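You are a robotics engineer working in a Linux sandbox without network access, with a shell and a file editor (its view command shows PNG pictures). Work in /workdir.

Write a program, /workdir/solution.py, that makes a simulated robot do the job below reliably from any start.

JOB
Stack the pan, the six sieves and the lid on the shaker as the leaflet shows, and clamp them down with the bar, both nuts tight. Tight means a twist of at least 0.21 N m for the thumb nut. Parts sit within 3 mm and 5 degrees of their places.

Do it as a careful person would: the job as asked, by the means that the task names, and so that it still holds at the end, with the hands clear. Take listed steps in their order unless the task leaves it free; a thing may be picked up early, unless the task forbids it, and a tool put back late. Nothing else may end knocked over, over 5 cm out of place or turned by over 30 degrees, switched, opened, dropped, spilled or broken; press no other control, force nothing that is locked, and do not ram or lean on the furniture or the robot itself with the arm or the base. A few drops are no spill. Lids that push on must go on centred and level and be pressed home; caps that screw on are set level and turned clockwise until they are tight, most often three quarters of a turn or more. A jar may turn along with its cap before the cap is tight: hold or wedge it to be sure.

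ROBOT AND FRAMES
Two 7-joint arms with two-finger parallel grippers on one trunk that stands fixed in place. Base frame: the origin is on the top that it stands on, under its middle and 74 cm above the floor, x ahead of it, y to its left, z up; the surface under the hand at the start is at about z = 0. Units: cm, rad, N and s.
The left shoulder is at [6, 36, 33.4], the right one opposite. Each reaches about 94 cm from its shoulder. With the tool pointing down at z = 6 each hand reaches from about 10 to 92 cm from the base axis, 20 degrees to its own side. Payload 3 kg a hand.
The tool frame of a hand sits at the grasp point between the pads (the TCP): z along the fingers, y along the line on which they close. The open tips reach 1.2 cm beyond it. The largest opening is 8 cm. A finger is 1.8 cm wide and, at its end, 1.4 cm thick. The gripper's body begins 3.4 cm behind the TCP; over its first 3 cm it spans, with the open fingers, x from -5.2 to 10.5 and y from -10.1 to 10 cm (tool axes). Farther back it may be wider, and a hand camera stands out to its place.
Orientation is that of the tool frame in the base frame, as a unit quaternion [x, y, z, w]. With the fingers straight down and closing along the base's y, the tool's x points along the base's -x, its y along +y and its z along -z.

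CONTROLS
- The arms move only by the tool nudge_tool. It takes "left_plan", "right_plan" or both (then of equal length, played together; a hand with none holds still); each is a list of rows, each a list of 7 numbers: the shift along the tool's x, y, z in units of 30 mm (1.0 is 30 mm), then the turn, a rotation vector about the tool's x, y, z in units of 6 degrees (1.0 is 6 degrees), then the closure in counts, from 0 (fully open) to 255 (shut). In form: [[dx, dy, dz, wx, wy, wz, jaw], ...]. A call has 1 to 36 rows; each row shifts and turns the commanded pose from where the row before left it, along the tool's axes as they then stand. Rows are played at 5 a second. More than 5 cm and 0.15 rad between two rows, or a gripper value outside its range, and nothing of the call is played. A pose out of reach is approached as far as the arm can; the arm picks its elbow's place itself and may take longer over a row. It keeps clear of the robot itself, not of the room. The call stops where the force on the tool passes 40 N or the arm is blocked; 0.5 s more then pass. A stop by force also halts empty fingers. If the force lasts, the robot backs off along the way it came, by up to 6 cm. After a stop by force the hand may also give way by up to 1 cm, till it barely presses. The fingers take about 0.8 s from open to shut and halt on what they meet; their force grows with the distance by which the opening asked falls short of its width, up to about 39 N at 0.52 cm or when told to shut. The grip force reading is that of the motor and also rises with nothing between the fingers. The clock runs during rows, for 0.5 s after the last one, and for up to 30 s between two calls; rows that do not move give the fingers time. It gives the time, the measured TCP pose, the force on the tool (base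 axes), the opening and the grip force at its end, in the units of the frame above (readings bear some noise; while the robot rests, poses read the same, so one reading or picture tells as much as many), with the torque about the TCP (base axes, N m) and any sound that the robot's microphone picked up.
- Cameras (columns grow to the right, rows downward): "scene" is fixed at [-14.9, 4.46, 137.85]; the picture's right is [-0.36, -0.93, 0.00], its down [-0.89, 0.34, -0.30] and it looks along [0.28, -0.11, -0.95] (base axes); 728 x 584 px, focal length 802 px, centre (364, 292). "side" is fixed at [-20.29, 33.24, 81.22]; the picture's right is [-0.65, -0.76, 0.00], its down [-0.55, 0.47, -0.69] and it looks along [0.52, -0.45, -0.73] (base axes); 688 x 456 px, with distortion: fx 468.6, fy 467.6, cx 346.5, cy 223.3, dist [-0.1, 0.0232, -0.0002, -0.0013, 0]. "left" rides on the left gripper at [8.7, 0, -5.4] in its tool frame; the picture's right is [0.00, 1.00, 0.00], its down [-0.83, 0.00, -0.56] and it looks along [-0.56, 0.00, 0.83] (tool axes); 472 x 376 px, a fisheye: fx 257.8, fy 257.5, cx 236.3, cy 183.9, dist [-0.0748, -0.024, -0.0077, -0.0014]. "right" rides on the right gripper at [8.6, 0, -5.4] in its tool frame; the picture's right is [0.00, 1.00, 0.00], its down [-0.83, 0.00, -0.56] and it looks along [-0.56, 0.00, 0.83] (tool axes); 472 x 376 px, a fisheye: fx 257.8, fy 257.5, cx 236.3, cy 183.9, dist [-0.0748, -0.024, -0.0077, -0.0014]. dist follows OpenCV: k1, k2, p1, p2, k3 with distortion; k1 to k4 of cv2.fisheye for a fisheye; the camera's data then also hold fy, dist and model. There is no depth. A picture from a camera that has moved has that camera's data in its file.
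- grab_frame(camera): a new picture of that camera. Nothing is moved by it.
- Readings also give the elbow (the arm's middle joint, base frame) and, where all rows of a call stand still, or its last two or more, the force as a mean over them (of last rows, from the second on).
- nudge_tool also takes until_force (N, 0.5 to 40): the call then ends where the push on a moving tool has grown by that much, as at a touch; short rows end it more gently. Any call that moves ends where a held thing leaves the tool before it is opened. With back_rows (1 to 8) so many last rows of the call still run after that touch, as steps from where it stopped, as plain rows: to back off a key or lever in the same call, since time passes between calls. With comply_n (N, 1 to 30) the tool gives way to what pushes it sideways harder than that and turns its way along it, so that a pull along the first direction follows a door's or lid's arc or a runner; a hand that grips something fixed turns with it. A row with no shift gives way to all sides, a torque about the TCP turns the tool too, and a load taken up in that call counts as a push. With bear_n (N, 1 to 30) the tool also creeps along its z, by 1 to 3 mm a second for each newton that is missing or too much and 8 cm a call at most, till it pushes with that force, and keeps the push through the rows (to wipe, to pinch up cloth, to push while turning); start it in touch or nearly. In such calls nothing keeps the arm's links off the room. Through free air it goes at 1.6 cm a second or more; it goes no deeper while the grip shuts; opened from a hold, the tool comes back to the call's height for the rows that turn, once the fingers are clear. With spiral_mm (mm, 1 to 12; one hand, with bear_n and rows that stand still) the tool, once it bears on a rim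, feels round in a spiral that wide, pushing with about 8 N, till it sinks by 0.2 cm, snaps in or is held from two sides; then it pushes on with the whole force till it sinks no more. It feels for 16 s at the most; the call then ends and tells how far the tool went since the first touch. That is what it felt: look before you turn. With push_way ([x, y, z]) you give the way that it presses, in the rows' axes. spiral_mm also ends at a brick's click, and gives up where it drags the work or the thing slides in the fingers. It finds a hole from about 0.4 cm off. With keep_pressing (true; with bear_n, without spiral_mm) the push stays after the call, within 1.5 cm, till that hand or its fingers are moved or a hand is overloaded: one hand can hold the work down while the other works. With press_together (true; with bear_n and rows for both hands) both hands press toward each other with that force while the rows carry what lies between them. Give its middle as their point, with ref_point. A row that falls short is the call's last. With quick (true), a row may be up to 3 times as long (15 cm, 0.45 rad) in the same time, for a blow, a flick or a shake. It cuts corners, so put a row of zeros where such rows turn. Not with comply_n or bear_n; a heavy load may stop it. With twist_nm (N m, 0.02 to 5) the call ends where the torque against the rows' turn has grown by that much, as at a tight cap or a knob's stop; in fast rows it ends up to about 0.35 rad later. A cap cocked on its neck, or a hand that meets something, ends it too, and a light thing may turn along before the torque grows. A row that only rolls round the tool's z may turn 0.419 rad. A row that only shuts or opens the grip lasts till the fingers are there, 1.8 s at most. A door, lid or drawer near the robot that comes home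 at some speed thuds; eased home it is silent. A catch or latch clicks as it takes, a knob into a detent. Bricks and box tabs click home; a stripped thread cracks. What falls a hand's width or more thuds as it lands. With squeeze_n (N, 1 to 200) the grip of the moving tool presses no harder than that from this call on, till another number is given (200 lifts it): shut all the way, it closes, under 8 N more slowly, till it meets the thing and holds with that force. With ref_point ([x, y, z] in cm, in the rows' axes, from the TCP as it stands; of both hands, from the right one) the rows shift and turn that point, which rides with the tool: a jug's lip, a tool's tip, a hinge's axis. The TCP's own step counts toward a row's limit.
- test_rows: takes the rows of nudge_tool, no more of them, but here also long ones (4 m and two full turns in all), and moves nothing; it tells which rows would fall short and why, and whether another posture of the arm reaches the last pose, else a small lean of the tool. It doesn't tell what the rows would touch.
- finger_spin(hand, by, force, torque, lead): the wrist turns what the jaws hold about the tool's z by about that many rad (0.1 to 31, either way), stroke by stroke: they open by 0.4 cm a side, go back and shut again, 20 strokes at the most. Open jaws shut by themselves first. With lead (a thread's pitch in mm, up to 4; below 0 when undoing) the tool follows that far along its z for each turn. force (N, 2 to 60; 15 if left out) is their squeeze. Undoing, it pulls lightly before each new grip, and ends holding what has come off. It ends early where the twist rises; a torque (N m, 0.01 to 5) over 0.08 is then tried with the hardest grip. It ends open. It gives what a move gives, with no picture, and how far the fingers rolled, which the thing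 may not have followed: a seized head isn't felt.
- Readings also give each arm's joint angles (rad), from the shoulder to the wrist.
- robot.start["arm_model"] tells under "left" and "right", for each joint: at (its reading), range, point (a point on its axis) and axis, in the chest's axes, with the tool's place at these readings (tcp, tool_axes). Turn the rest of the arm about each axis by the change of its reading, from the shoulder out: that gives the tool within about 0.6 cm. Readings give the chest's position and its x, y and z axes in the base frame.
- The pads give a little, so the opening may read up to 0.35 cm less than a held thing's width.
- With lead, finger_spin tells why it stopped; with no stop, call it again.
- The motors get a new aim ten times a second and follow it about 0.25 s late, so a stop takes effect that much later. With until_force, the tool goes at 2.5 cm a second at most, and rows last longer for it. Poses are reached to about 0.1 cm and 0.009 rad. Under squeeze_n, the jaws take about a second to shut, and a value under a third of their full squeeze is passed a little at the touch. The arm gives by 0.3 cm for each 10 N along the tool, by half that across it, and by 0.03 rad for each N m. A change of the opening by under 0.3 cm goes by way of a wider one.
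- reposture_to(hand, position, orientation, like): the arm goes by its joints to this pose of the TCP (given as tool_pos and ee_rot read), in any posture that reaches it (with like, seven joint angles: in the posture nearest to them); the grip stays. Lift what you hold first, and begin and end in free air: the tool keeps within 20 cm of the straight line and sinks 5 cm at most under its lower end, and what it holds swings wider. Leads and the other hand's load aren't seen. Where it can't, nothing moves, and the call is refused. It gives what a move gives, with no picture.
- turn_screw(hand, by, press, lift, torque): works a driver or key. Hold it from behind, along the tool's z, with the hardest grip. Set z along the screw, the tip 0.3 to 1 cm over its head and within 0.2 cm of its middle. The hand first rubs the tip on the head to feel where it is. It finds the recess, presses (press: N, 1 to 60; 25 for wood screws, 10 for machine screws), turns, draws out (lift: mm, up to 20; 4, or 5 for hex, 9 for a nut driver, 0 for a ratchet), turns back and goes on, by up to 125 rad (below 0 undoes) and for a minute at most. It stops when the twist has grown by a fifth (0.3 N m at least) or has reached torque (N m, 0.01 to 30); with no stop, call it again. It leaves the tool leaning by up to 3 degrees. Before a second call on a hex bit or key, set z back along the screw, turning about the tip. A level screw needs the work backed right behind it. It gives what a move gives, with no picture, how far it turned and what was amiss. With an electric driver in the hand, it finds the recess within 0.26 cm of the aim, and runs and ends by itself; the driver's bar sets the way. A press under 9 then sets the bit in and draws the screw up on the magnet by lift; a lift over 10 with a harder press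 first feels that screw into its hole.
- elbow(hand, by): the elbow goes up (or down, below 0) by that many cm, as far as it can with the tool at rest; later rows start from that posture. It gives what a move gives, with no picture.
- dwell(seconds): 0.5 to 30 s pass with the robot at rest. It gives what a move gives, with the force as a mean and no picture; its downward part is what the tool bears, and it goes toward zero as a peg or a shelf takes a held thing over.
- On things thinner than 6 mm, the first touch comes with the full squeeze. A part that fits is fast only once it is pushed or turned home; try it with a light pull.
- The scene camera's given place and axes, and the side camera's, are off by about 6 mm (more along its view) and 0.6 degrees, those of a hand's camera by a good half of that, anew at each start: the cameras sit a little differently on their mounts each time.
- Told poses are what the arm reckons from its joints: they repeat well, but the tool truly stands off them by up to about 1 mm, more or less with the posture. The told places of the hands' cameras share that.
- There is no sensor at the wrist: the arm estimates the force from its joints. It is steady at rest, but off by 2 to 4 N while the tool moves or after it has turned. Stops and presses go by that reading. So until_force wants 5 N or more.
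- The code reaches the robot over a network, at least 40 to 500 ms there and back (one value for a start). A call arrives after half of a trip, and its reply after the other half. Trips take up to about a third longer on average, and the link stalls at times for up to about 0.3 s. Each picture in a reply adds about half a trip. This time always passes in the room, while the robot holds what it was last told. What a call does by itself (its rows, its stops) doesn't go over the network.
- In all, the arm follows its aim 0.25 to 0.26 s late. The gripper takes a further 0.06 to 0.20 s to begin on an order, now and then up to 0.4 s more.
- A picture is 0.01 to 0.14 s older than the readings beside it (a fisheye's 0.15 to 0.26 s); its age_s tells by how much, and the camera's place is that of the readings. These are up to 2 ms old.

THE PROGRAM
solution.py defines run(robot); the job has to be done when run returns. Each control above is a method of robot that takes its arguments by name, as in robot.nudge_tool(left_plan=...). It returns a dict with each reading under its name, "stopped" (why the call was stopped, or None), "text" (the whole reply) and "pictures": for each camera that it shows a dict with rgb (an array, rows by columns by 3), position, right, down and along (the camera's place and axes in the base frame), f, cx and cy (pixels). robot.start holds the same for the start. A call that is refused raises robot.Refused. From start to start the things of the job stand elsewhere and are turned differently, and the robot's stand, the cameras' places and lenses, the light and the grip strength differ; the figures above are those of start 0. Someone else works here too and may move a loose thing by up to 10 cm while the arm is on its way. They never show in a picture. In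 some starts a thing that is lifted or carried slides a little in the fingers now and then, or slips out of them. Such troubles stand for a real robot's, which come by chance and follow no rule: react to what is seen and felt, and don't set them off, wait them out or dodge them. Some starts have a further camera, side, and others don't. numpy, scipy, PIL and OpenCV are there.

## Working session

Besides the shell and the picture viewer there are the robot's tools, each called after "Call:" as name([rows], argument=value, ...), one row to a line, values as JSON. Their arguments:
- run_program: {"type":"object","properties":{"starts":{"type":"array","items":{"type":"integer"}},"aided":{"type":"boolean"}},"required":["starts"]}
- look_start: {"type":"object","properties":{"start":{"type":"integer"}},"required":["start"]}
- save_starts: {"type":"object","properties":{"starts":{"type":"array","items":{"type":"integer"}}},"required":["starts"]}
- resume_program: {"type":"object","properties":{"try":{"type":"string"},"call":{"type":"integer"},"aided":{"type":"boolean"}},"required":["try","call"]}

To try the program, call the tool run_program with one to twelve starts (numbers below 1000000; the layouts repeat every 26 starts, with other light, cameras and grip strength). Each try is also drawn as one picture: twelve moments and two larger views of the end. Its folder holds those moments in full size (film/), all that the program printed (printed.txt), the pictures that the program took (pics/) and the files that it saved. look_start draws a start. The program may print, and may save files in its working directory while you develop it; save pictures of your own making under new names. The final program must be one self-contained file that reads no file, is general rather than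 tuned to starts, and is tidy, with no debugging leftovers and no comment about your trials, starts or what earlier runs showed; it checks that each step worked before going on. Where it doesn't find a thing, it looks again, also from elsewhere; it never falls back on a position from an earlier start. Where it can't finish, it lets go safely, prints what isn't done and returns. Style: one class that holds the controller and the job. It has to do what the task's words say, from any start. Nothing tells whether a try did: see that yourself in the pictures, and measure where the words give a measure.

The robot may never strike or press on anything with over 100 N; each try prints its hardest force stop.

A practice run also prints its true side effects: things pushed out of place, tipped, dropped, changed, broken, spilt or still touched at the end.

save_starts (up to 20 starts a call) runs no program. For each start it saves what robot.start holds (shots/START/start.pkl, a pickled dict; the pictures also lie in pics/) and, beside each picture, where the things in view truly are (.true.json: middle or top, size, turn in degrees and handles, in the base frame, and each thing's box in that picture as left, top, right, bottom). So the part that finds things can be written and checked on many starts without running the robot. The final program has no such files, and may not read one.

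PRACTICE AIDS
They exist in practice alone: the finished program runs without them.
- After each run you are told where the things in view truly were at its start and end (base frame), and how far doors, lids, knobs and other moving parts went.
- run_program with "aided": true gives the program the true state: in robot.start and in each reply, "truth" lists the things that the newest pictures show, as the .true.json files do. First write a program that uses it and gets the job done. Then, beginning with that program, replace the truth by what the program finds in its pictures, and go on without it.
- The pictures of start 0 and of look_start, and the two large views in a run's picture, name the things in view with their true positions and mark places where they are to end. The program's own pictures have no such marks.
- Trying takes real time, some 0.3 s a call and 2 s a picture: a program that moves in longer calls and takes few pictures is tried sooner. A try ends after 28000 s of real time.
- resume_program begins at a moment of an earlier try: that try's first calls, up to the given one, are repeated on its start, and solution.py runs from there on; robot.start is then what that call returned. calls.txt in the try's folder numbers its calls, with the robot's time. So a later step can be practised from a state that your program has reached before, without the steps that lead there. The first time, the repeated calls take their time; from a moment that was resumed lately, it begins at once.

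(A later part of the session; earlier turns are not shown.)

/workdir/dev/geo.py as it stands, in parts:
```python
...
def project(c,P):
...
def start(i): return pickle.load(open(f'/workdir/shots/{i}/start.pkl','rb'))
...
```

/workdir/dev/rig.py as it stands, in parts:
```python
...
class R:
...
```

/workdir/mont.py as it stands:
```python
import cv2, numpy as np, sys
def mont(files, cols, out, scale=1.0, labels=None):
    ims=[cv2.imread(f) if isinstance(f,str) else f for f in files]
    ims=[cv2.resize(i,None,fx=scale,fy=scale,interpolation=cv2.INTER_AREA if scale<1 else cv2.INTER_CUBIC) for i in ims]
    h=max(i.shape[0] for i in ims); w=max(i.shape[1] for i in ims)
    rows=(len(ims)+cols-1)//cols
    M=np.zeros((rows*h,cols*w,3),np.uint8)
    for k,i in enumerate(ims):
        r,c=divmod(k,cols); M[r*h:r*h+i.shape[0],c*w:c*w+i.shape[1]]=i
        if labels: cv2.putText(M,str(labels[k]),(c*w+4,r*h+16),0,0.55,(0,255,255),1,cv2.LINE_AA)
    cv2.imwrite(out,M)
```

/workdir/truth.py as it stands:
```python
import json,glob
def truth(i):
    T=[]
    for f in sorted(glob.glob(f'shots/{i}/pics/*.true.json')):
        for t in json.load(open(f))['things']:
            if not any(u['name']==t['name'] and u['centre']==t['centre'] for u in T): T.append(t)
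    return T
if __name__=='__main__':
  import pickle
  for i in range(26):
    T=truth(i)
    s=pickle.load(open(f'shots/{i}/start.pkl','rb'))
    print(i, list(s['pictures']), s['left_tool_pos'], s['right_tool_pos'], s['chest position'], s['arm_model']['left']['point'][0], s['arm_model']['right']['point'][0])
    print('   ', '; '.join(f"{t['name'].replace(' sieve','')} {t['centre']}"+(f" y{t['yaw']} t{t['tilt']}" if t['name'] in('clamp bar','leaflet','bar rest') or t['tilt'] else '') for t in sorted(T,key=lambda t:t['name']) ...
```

View /workdir/v/a.png

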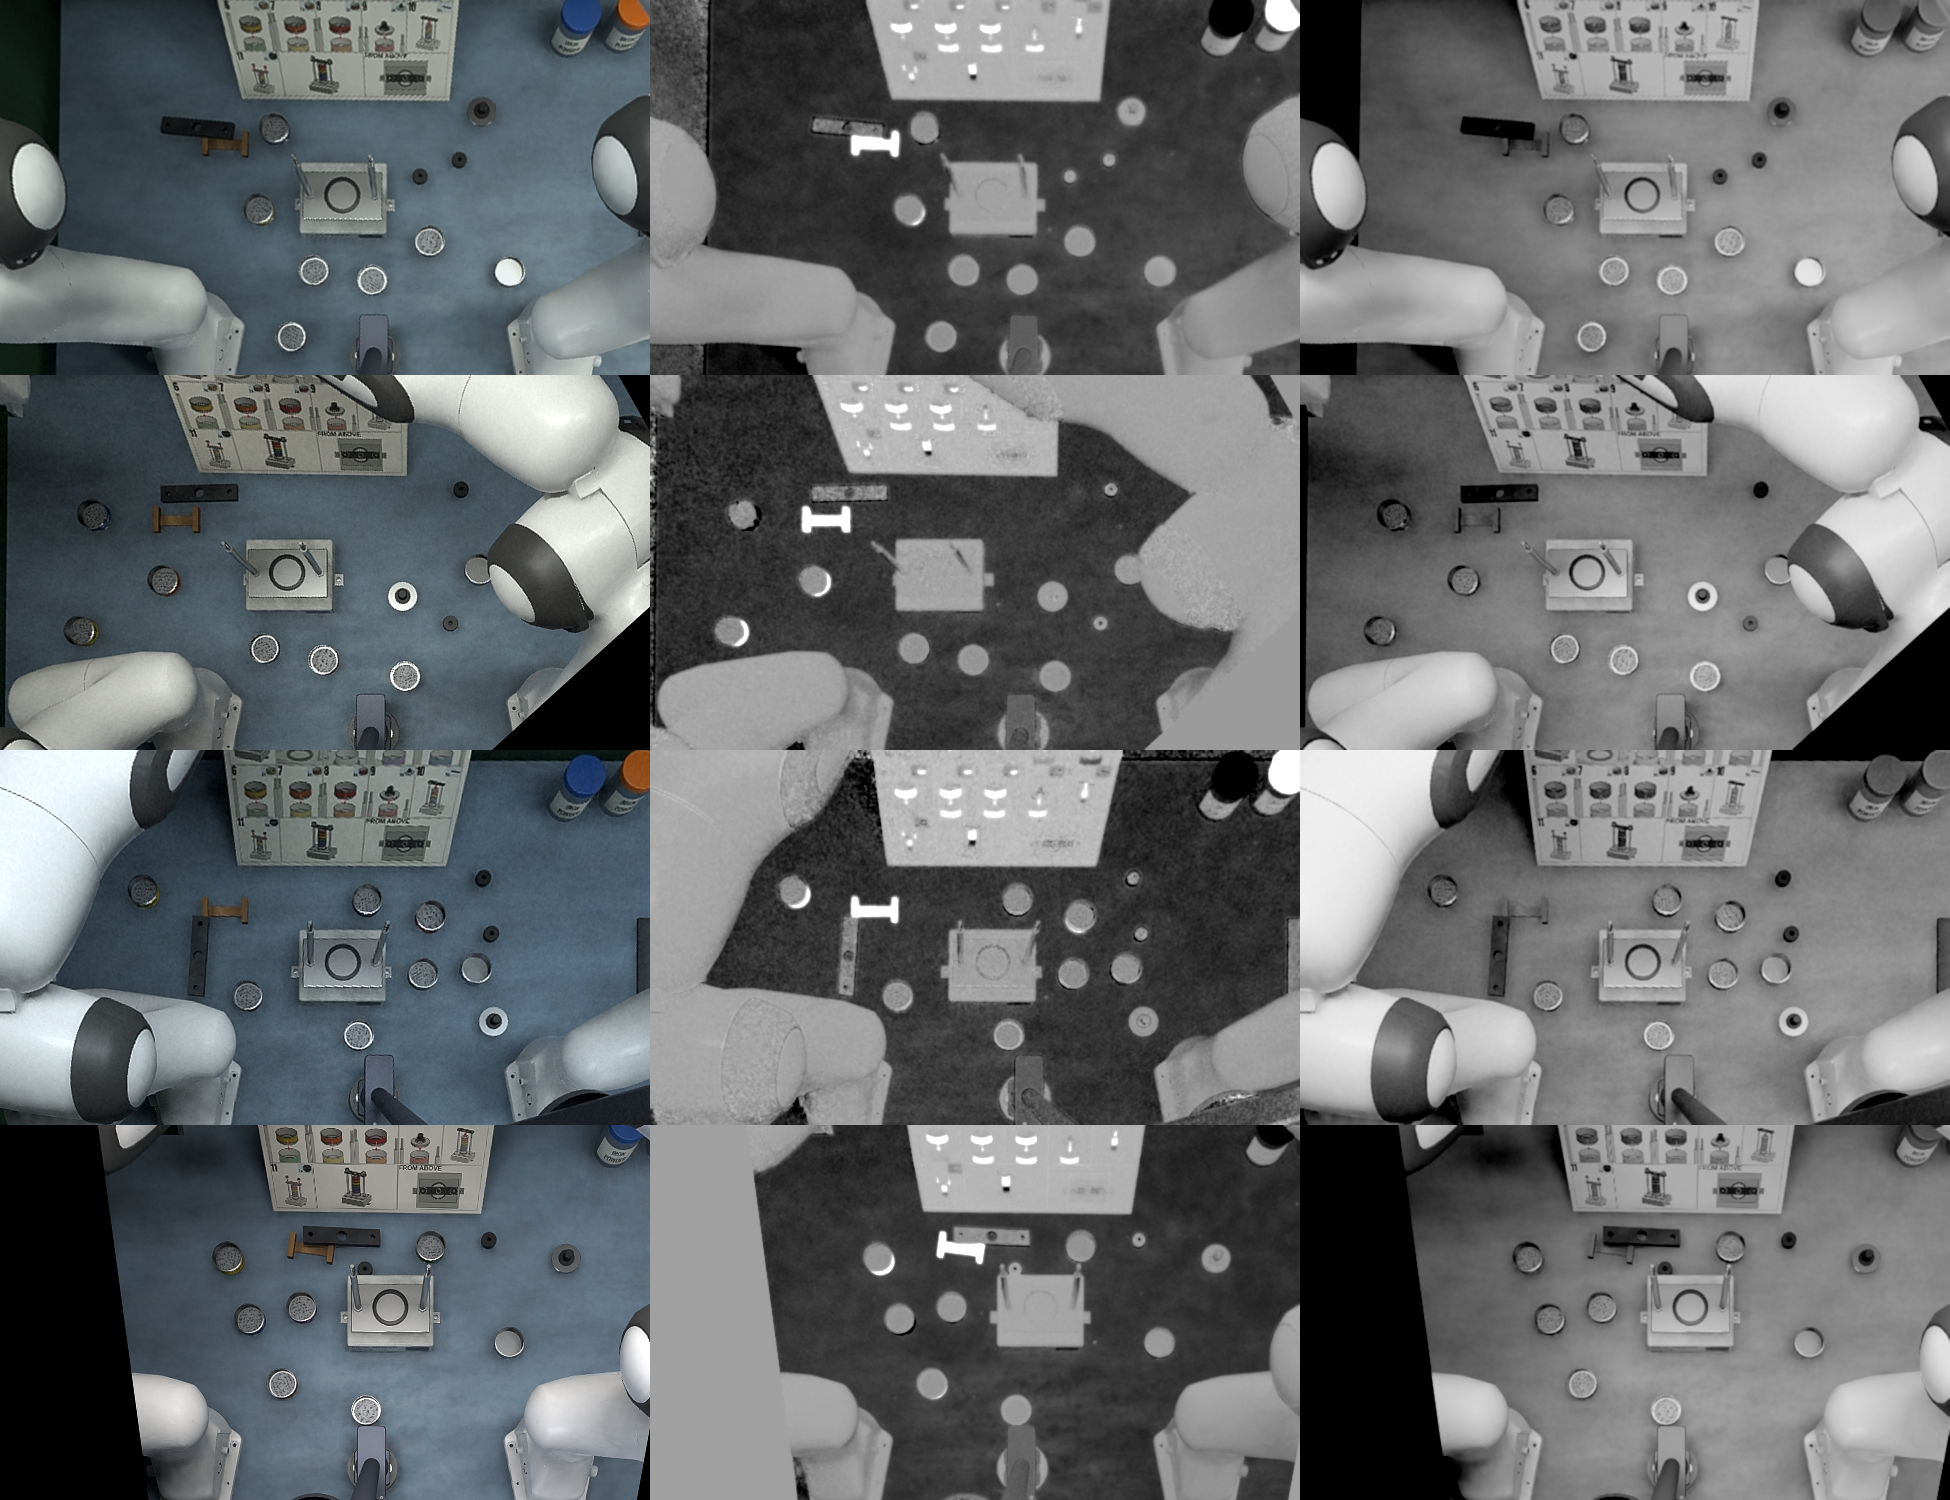

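Call:
save_starts(starts=[26,27,28,29,30,31,32,33,34,35,36,37,38,39,40,41,42,43,44,45])

```text
shots/26: start.pkl, pics/000_scene.true.json, pics/000_right.true.json, pics/000_left.true.json, pics/000_side.true.json
shots/27: start.pkl, pics/000_scene.true.json, pics/000_right.true.json, pics/000_left.true.json, pics/000_side.true.json
shots/28: start.pkl, pics/000_scene.true.json, pics/000_right.true.json, pics/000_left.true.json, pics/000_side.true.json
shots/29: start.pkl, pics/000_scene.true.json, pics/000_right.true.json, pics/000_left.true.json, pics/000_side.true.json
shots/30: start.pkl, pics/000_scene.true.json, pics/000_right.true.json, pics/000_left.true.json, pics/000_side.true.json
shots/31: start.pkl, pics/000_scene.true.json, pics/000_right.true.json, pics/000_left.true.json, pics/000_side.true.json
shots/32: start.pkl, pics/000_scene.true.json, pics/000_right.true.json, pics/000_left.true.json, pics/000_side.true.json
shots/33: start.pkl, pics/000_scene.true.json, pics/000_right.true.json, pics/000_left.true.json, pics/000_side.true.json
shots/34: start.pkl, pics/000_scene.true.json, pics/000_right.true.json, pics/000_left.true.json, pics/000_side.true.json
shots/35: start.pkl, pics/000_scene.true.json, pics/000_right.true.json, pics/000_left.true.json, pics/000_side.true.json
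shots/36: start.pkl, pics/000_scene.true.json, pics/000_right.true.json, pics/000_left.true.json, pics/000_side.true.json
shots/37: start.pkl, pics/000_scene.true.json, pics/000_right.true.json, pics/000_left.true.json, pics/000_side.true.json
shots/38: start.pkl, pics/000_scene.true.json, pics/000_right.true.json, pics/000_left.true.json, pics/000_side.true.json
shots/39: start.pkl, pics/000_scene.true.json, pics/000_right.true.json, pics/000_left.true.json, pics/000_side.true.json
shots/40: start.pkl, pics/000_scene.true.json, pics/000_right.true.json, pics/000_left.true.json, pics/000_side.true.json
shots/41: start.pkl, pics/000_scene.true.json, pics/000_right.true.json, pics/000_left.true.json, pics/000_side.true.json
shots/42: start.pkl, pics/000_scene.true.json, pics/000_right.true.json, pics/000_left.true.json, pics/000_side.true.json
shots/43: start.pkl, pics/000_scene.true.json, pics/000_right.true.json, pics/000_left.true.json, pics/000_side.true.json
shots/44: start.pkl, pics/000_scene.true.json, pics/000_right.true.json, pics/000_left.true.json, pics/000_side.true.json
shots/45: start.pkl, pics/000_scene.true.json, pics/000_right.true.json, pics/000_left.true.json, pics/000_side.true.json
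```

```bash
cd /workdir/dev; cat > t10.py <<'E'
from geo import *
import sys,os; sys.path.insert(0,'..'); os.chdir('..')
from mont import mont
from truth import truth
ims=[]
for i in range(26):
    T=truth(i); l=[t for t in T if t['name']=='leaflet']
    l=l[0] if l else dict(centre=[61.9,46.5,13.3],yaw=-90)
    a=np.radians(l['yaw']+90); R=Rot.from_euler('z',a).as_matrix()
    U,V=np.meshgrid(np.linspace(21,-21,280),np.linspace(1,0,190))
    P=np.stack([-9.65+V*19.3,U,V*26.5-13.3],-1)@R.T+l['centre']
    best=None
    for j in (i,i+26):
      if j>45: continue
      for c in start(j)['pictures'].values():
        if c.get('model')=='fisheye': continue
        uv=project(c,P).astype(np.float32); im=cv2.remap(c['rgb'],uv[...,0],uv[...,1],cv2.INTER_CUBIC)[:,:,::-1]
        s=((im[...,2].astype(int)-im[...,0])>35).sum()
        if best is None or s>best[0]: best=(s,im)
    ims.append(best[1])
    if i<20:
        A={(t['name'],tuple(t['centre'])) for t in T if 'sieve' in t['name'] or 'nut' in t['name']}; B={(t['name'],tuple(t['centre'])) for t in truth(i+26) if 'sieve' in t['name'] or 'nut' in t['name']}
        print(i,A==B,list(start(i+26)['pictures']),start(i+26)['left_tool_pos'],start(i)['left_tool_pos'],end=' | ')
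mont(ims,7,'v/a.png',1,list(range(26)))
E
python3 t10.py
```

```text
0 True ['scene', 'right', 'left', 'side'] [48.49, 1.16, 35.67] [48.52, 1.01, 36.43] | 1 True ['scene', 'right', 'left', 'side'] [61.47, 16.35, 42.04] [61.12, 21.03, 44.84] | 2 True ['scene', 'right', 'left', 'side'] [54.3, 11.29, 36.82] [47.98, 7.41, 40.27] | 3 True ['scene', 'right', 'left', 'side'] [51.05, 27.93, 40.4] [55.13, 32.94, 42.1] | 4 True ['scene', 'right', 'left', 'side'] [57.82, 22.26, 42.67] [53.85, 22.12, 45.27] | 5 True ['scene', 'right', 'left', 'side'] [46.36, 24.86, 45.5] [51.02, 25.17, 35.02] | 6 True ['scene', 'right', 'left', 'side'] [47.94, 7.65, 39.04] [54.32, 11.39, 39.42] | 7 True ['scene', 'right', 'left', 'side'] [50.86, 34.78, 35.17] [59.33, 32.89, 45.34] | 8 True ['scene', 'right', 'left', 'side'] [47.33, 26.83, 36.64] [56.15, 36.26, 36.15] | 9 True ['scene', 'right', 'left', 'side'] [60.93, 22.33, 41.83] [63.12, 21.66, 41.35] | 10 True ['scene', 'right', 'left', 'side'] [55.02, 34.88, 43.95] [50.02, 35.17, 45.34] | 11 True ['scene', 'right', 'left', 'side'] [59.06, 19.76, 35.99] [58.88, 28.74, 44.58] | 12 True ['scene', 'right', 'left', 'side'] [49.03, 36.32, 45.93] [45.48, 27.78, 43.53] | 13 True ['scene', 'right', 'left', 'side'] [38.99, 52.06, 45.98] [41.79, 47.11, 44.37] | 14 True ['scene', 'right', 'left', 'side'] [47.64, 29.81, 36.43] [47.88, 38.3, 40.88] | 15 True ['scene', 'right', 'left', 'side'] [6.89, 77.98, 36.23] [6.87, 77.98, 39.9] | 16 True ['scene', 'right', 'left', 'side'] [42.76, 40.57, 35.64] [45.37, 36.1, 45.86] | 17 True ['scene', 'right', 'left', 'side'] [52.31, 29.47, 38.97] [60.02, 27.93, 45.41] | 18 True ['scene', 'right', 'left', 'side'] [42.54, 37.33, 44.63] [40.15, 36.13, 40.79] | 19 True ['scene', 'right', 'left', 'side'] [40.94, 31.67, 41.42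] [52.42, 43.47, 38.96] | 
```

View /workdir/v/a.png

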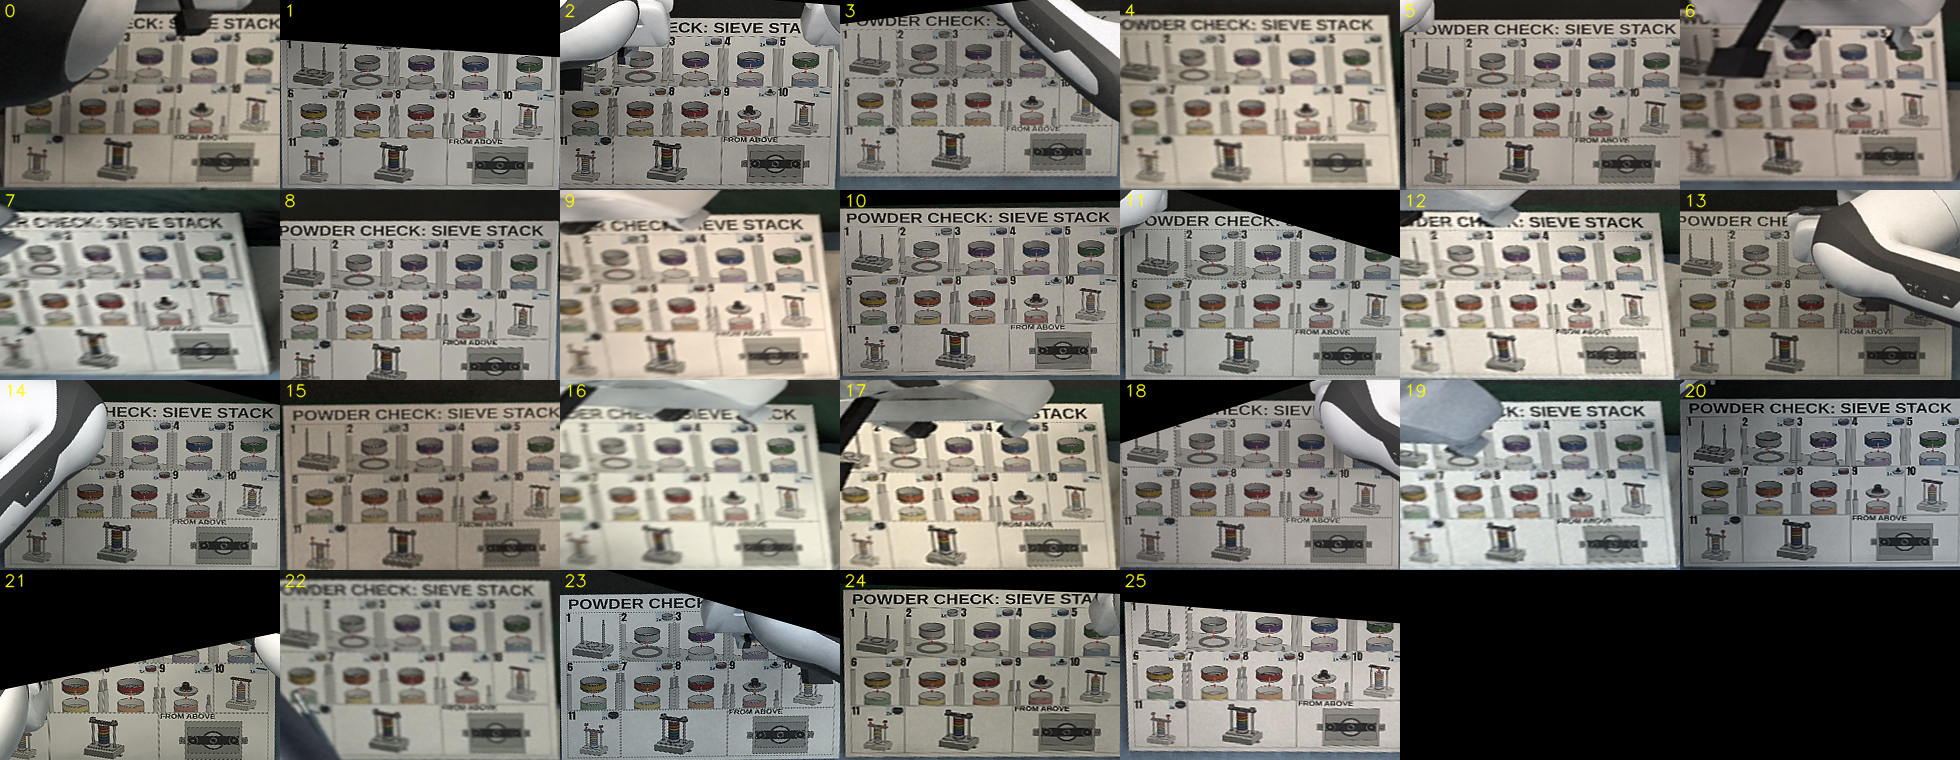

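```bash
cd /workdir; ls; ls dev runs; cat dev/kin.py; cat dev/geo.py; cat dev/rig.py; cat dev/t5.py
```

```text
dev
mont.py
pics
runs
shots
solution.py
start0
truth.py
v
dev:
ba.py
cams4.pkl
e.py
fit.py
geo.py
kin.py
rig.py
t1.py
t10.py
t2.py
t3.py
t4.py
t5.py
t6.py
t7.py
t8.py
t9.py

runs:
003_start20
004_start20
005_start4
006_start4
import numpy as np
from scipy.spatial.transform import Rotation as Rot
SH={'left':np.array([6,36,33.4]),'right':np.array([6,-36,33.4])}
LO=np.array([-2.86234,-1.72788,-2.86234,0.10472,-2.86234,-0.57596,-3.64774]); HI=np.array([2.86234,1.72788,2.86234,3.03687,2.86234,3.12414,2.07694])
SG={'left':np.array([-1,1,-1,1,-1,1,-1.]),'right':np.ones(7)}
UP=np.array([8.25,0,31.6]); FORE=np.array([-8.25,0,38.4]); HAND=np.array([-8.8,0,20.7])
def rz(a):
    a=np.asarray(a,float); c,s,o,z=np.cos(a),np.sin(a),np.ones_like(a),np.zeros_like(a)
    return np.stack([c,-s,z,s,c,z,z,z,o],-1).reshape(a.shape+(3,3))
def ry(a):
    a=np.asarray(a,float); c,s,o,z=np.cos(a),np.sin(a),np.ones_like(a),np.zeros_like(a)
    return np.stack([c,z,s,z,o,z,-s,z,c],-1).reshape(a.shape+(3,3))
def fk(h,q):
    q=np.asarray(q)*SG[h]
    R3=rz(q[...,0])@ry(q[...,1])@rz(q[...,2]); R4=R3@ry(q[...,3]); R5=R4@rz(q[...,4]); R6=R5@ry(q[...,5]); R7=R6@rz(q[...,6])
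    E=SH[h]+R3@UP; W=E+R4@FORE; T=W+R6@HAND
    return T,R7,E,W
def ik(h,p,R,n=96):
    q7=np.linspace(LO[6],HI[6],n)*SG[h][6]
    R6=R@rz(-q7); v=SH[h]-(p-R6@HAND)
    a,b=np.linalg.norm(UP),np.linalg.norm(FORE)
    c=((v*v).sum(-1)-a*a-b*b)/(2*a*b); ok=np.abs(c)<1
    q4=np.arccos(np.clip(c,-1,1))+np.arctan2(UP[0],UP[2])-np.arctan2(FORE[0],FORE[2])
    v4=-FORE-ry(-q4)@UP; v6=np.einsum('nji,nj->ni',R6,v)
    c=v4[:,2]/np.hypot(v6[:,0],v6[:,2]); ok&=np.abs(c)<1
    out=[]
    for s6 in(1,-1):
        q6=-np.arctan2(v6[:,0],v6[:,2])+s6*np.arccos(np.clip(c,-1,1)); q6=(q6+1.87)%(2*np.pi)-1.87
        v5=np.einsum('nij,nj->ni',ry(q6),v6)
        q5=np.arctan2(v4[:,1],v4[:,0])-np.arctan2(v5[:,1],v5[:,0]); q5=(q5+np.pi)%(2*np.pi)-np.pi
        R3=R6@ry(-q6)@rz(-q5)@ry(-q4)
        for s2 in(1,-1):
            q2=s2*np.arccos(np.clip(R3[:,2,2],-1,1)); q1=np.arctan2(s2*R3[:,1,2],s2*R3[:,0,2]); q3=np.arctan2(s2*R3[:,2,1],-s2*R3[:,2,0])
            out.append((np.stack([q1,q2,q3,q4,q5,q6,q7],-1)*SG[h])[ok])
    Q=np.concatenate(out)
    return Q[((Q>LO+.03)&(Q<HI-.03)).all(1)]
def pose(yaw=0,pitch=0,roll=0):
    return (Rot.from_euler('z',yaw,degrees=True)*Rot.from_euler('y',-pitch,degrees=True)*Rot.from_quat([0,1,0,0])*Rot.from_euler('z',roll,degrees=True)).as_matrix()
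def best(h,p,R):
    Q=ik(h,np.array(p,float),R,400)
    if not len(Q): return None
    c=Q[:,2]**2+0.3*Q[:,4]**2+0.1*Q[:,0]**2+0.1*Q[:,6]**2
    return Q[c.argmin()]
if __name__=='__main__':
    np.set_printoptions(precision=3,suppress=True,linewidth=150)
    for h in SH:
        q=best(h,[40,5,10],pose(30,20)); print(q,fk(h,q)[0],np.abs(fk(h,q)[1]-pose(30,20)).max())
    print(fk('left',[0.55781, -0.01484, 0.13003, 2.00189, 0.00209, 1.15401, 0.68679]))
import numpy as np, cv2, json, pickle
from scipy.spatial.transform import Rotation as Rot
def loadpic(path):
    c=json.load(open(path[:-4]+'.json')); c={k:(np.array(v) if isinstance(v,list) else v) for k,v in c.items()}
    c['rgb']=cv2.imread(path)[:,:,::-1].copy(); return c
def axes(c): return np.stack([c['right'],c['down'],c['along']],1)
def project(c,P):
    v=(np.asarray(P,float)-c['position'])@axes(c)
    x,y,z=v[...,0],v[...,1],v[...,2]
    if c.get('model')=='fisheye':
        r=np.hypot(x,y)+1e-12; t=np.arctan2(r,z); k=c['dist']; t2=t*t
        s=t*(1+t2*(k[0]+t2*(k[1]+t2*(k[2]+t2*k[3]))))/r
        a,b=x*s,y*s
    else:
        a,b=x/z,y/z
        if c.get('model')=='radial':
            k=c['dist']; r2=a*a+b*b; s=1+r2*(k[0]+r2*(k[1]+r2*k[4]))
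            a,b=a*s+2*k[2]*a*b+k[3]*(r2+2*a*a), b*s+k[2]*(r2+2*b*b)+2*k[3]*a*b
    return np.stack([c['cx']+c['f']*a,c['cy']+c.get('fy',c['f'])*b],-1)
def rays(c,uv):
    uv=np.asarray(uv,float); a=(uv[...,0]-c['cx'])/c['f']; b=(uv[...,1]-c['cy'])/c.get('fy',c['f'])
    if c.get('model')=='fisheye':
        k=c['dist']; rd=np.hypot(a,b)+1e-12; t=np.linspace(0,1.3,600); t2=t*t
        t=np.interp(rd,t*(1+t2*(k[0]+t2*(k[1]+t2*(k[2]+t2*k[3])))),t)
        v=np.stack([a/rd*np.sin(t),b/rd*np.sin(t),np.cos(t)],-1)
    else:
        if c.get('model')=='radial':
            p=cv2.undistortPoints(np.stack([a,b],-1).reshape(-1,1,2),np.eye(3),np.array(c['dist'],float)).reshape(uv.shape); a,b=p[...,0],p[...,1]
        v=np.stack([a,b,np.ones_like(a)],-1); v/=np.linalg.norm(v,axis=-1,keepdims=True)
    return v@axes(c).T
def onplane(c,uv,z):
    d=rays(c,uv); return c['position']+d*((z-c['position'][2])/d[...,2])[...,None]
def ortho(c,x0,x1,y0,y1,z,res):
    # rows: x decreasing, cols: y decreasing
    X,Y=np.meshgrid(np.arange(x1,x0,-res),np.arange(y1,y0,-res),indexing='ij')
    uv=project(c,np.stack([X,Y,np.full_like(X,z)],-1)).astype(np.float32)
    return cv2.remap(c['rgb'],uv[...,0],uv[...,1],cv2.INTER_CUBIC)
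def start(i): return pickle.load(open(f'/workdir/shots/{i}/start.pkl','rb'))
def fk_poe(m,q,chest):
    R=np.eye(3); t=np.zeros(3); fr=[]
    for i in range(7):
        a=np.array(m['axis'][i]); a/=np.linalg.norm(a); p=np.array(m['point'][i])
        r=Rot.from_rotvec(a*(q[i]-m['at'][i])).as_matrix()
        t=t+R@(p-r@p); R=R@r
    return R@np.array(m['tcp'])+t+chest, R@np.array(m['tool_axes']).T
import time, pickle
class R:
    def __init__(s,robot):
        s.r=robot; s.s=robot.start; s.jaw={'left':0,'right':0}; s.log=[]
    def cur(s,h): return np.array(s.s[h+'_tool_pos']), Rot.from_quat(s.s[h+'_ee_rot'])
    def rep(s,tag,h,p,R):
        print(tag,h,np.round(p,2),'->',s.s[h+'_tool_pos'],np.degrees((s.cur(h)[1].inv()*R).as_rotvec()).round(2),s.s['stopped'],s.s['clock'],s.s[h+'_joint angles'],'F',s.s[h+'_force'],'w',s.s[h+'_width'])
        t=[l for l in s.s['text'].split('\n') if not l.startswith(('left_','right_','chest','clock'))]
        if t: print('    ',t)
    def go(s,h,p,R,step=4.0,tail=0,**k):
        q=Rot.from_matrix(R); p0,q0=s.cur(h); p=np.array(p,float)
        rv=(q0.inv()*q).as_rotvec()
        n=int(max(1,np.ceil(np.linalg.norm(p-p0)/step),np.ceil(np.linalg.norm(rv)/0.14)))
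        rows=[];c=q0
        for i in range(n):
            rows.append([*(c.inv().apply((p-p0)/n)/3),*(np.degrees(rv/n)/6),s.jaw[h]]); c=c*Rot.from_rotvec(rv/n)
        rows+=[[0]*6+[s.jaw[h]]]*tail
        s.s=s.r.nudge_tool(**{h+'_plan':[[float(x) for x in r] for r in rows]},**k)
        s.rep('go',h,p,q)
    def grip(s,h,j,**k):
        s.jaw[h]=j; s.s=s.r.nudge_tool(**{h+'_plan':[[0]*6+[j]]},**k); print('grip',s.s[h+'_width'],s.s[h+'_grip_force'],s.s['clock'],s.s[h+'_force'],s.s[h+'_moment'])
    def jump(s,h,p,R):
        q=best(h,p,R)
        if q is None: print('no ik',h,p); return
        try: s.s=s.r.reposture_to(hand=h,position=[float(x) for x in p],orientation=Rot.from_matrix(R).as_quat().tolist(),like=q.tolist())
        except s.r.Refused as e: print('refused',h,p,e); return
        s.rep('jump',h,p,Rot.from_matrix(R)); print('     like',q.round(3))
    def pic(s,c):
        r=s.r.grab_frame(camera=c); s.log.append((c,r['pictures'][c],{k:v for k,v in s.s.items() if k!='pictures'},r.get('truth'))); return r
    def save(s): pickle.dump(s.log,open('log.pkl','wb'))
from geo import *
from kin import *
import sys; sys.path.insert(0,'..')
from mont import mont
ARM=[
 [(0,0,-14,5.7),(0,-3,-7,5.9),(0,-7,0,6.2)],
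 [(0,7,0,6.2),(0,0,0,5.7),(0,3,7,5.9),(0,0,14,5.7),(0,0,20,5.6)],
 [(2,1.5,25,5.8),(5,4,29,5.8),(8.25,5.5,31.6,6)],
 [(0,-5.5,0,6),(0,0,0,5.6),(-4,-3.5,4,5.8),(-8.25,0,10,5.6)],
 [(0,0,-24,5.6),(0,1,-20,5.4),(0,5,-16,4),(0,7.5,-11,3.6),(0,8,-6,4.2),(0,8,0,5.4)],
 [(0,0,0,5.2),(0,4,0,5.2),(-4.4,0,0,5.2),(-8.8,0,-4,4.6),(-8.8,0,0,4.6),(-8.8,0,4,4.5)],
 [(0,0,-14,4.5),(0,6.5,-13,2.8)]+[(0,y,z,r) for y in np.linspace(-8,8,7) for z,r in((-5.4,2.1),(-9.4,2.9))]+[(9,0,-6.4,1.9),(-3.6,0,-7,2.5)]]
def spheres(h,q):
    q=np.asarray(q)*SG[h]; R=np.eye(3); o=SH[h]; out=[]
    for j in range(7):
        R=R@(rz,ry)[j%2](q[j]); a=np.array(ARM[j],float)
        if j==6: o=o+R0@HAND
        out.append(np.c_[o+a[:,:3]@R.T,a[:,3]])
        if j==2: o=o+R@UP
        if j==3: o=o+R@FORE
        R0=R
    return np.concatenate(out)
ims=[]
for i,cn in ((20,'scene'),(20,'side'),(6,'side'),(9,'side'),(17,'scene'),(4,'side')):
    s=start(i); c=s['pictures'][cn]; im=c['rgb'][:,:,::-1].copy()
    S=[spheres(h,s[h+'_joint angles']) for h in SH]+[np.array([(0,0,4,6),(0,0,10,3),(-2,0,10,2),(-5,0,30,2.5),(-8,0,50,2.5),(-11,0,70,2.5),(-14,0,90,2.5),(7,0,10,1),(-10,0,10,1)])]
    for k,A in enumerate(S):
      for x in A:
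        uv=project(c,x[:3]); d=(x[:3]-c['position'])@c['along']
        cv2.circle(im,tuple(uv.round().astype(int).tolist()),int(c['f']*x[3]/d),[(0,0,255),(0,160,0),(0,255,255)][k],1,cv2.LINE_AA)
    ims.append(im[:500])
mont(ims,3,'../v/a.png',.9)
```

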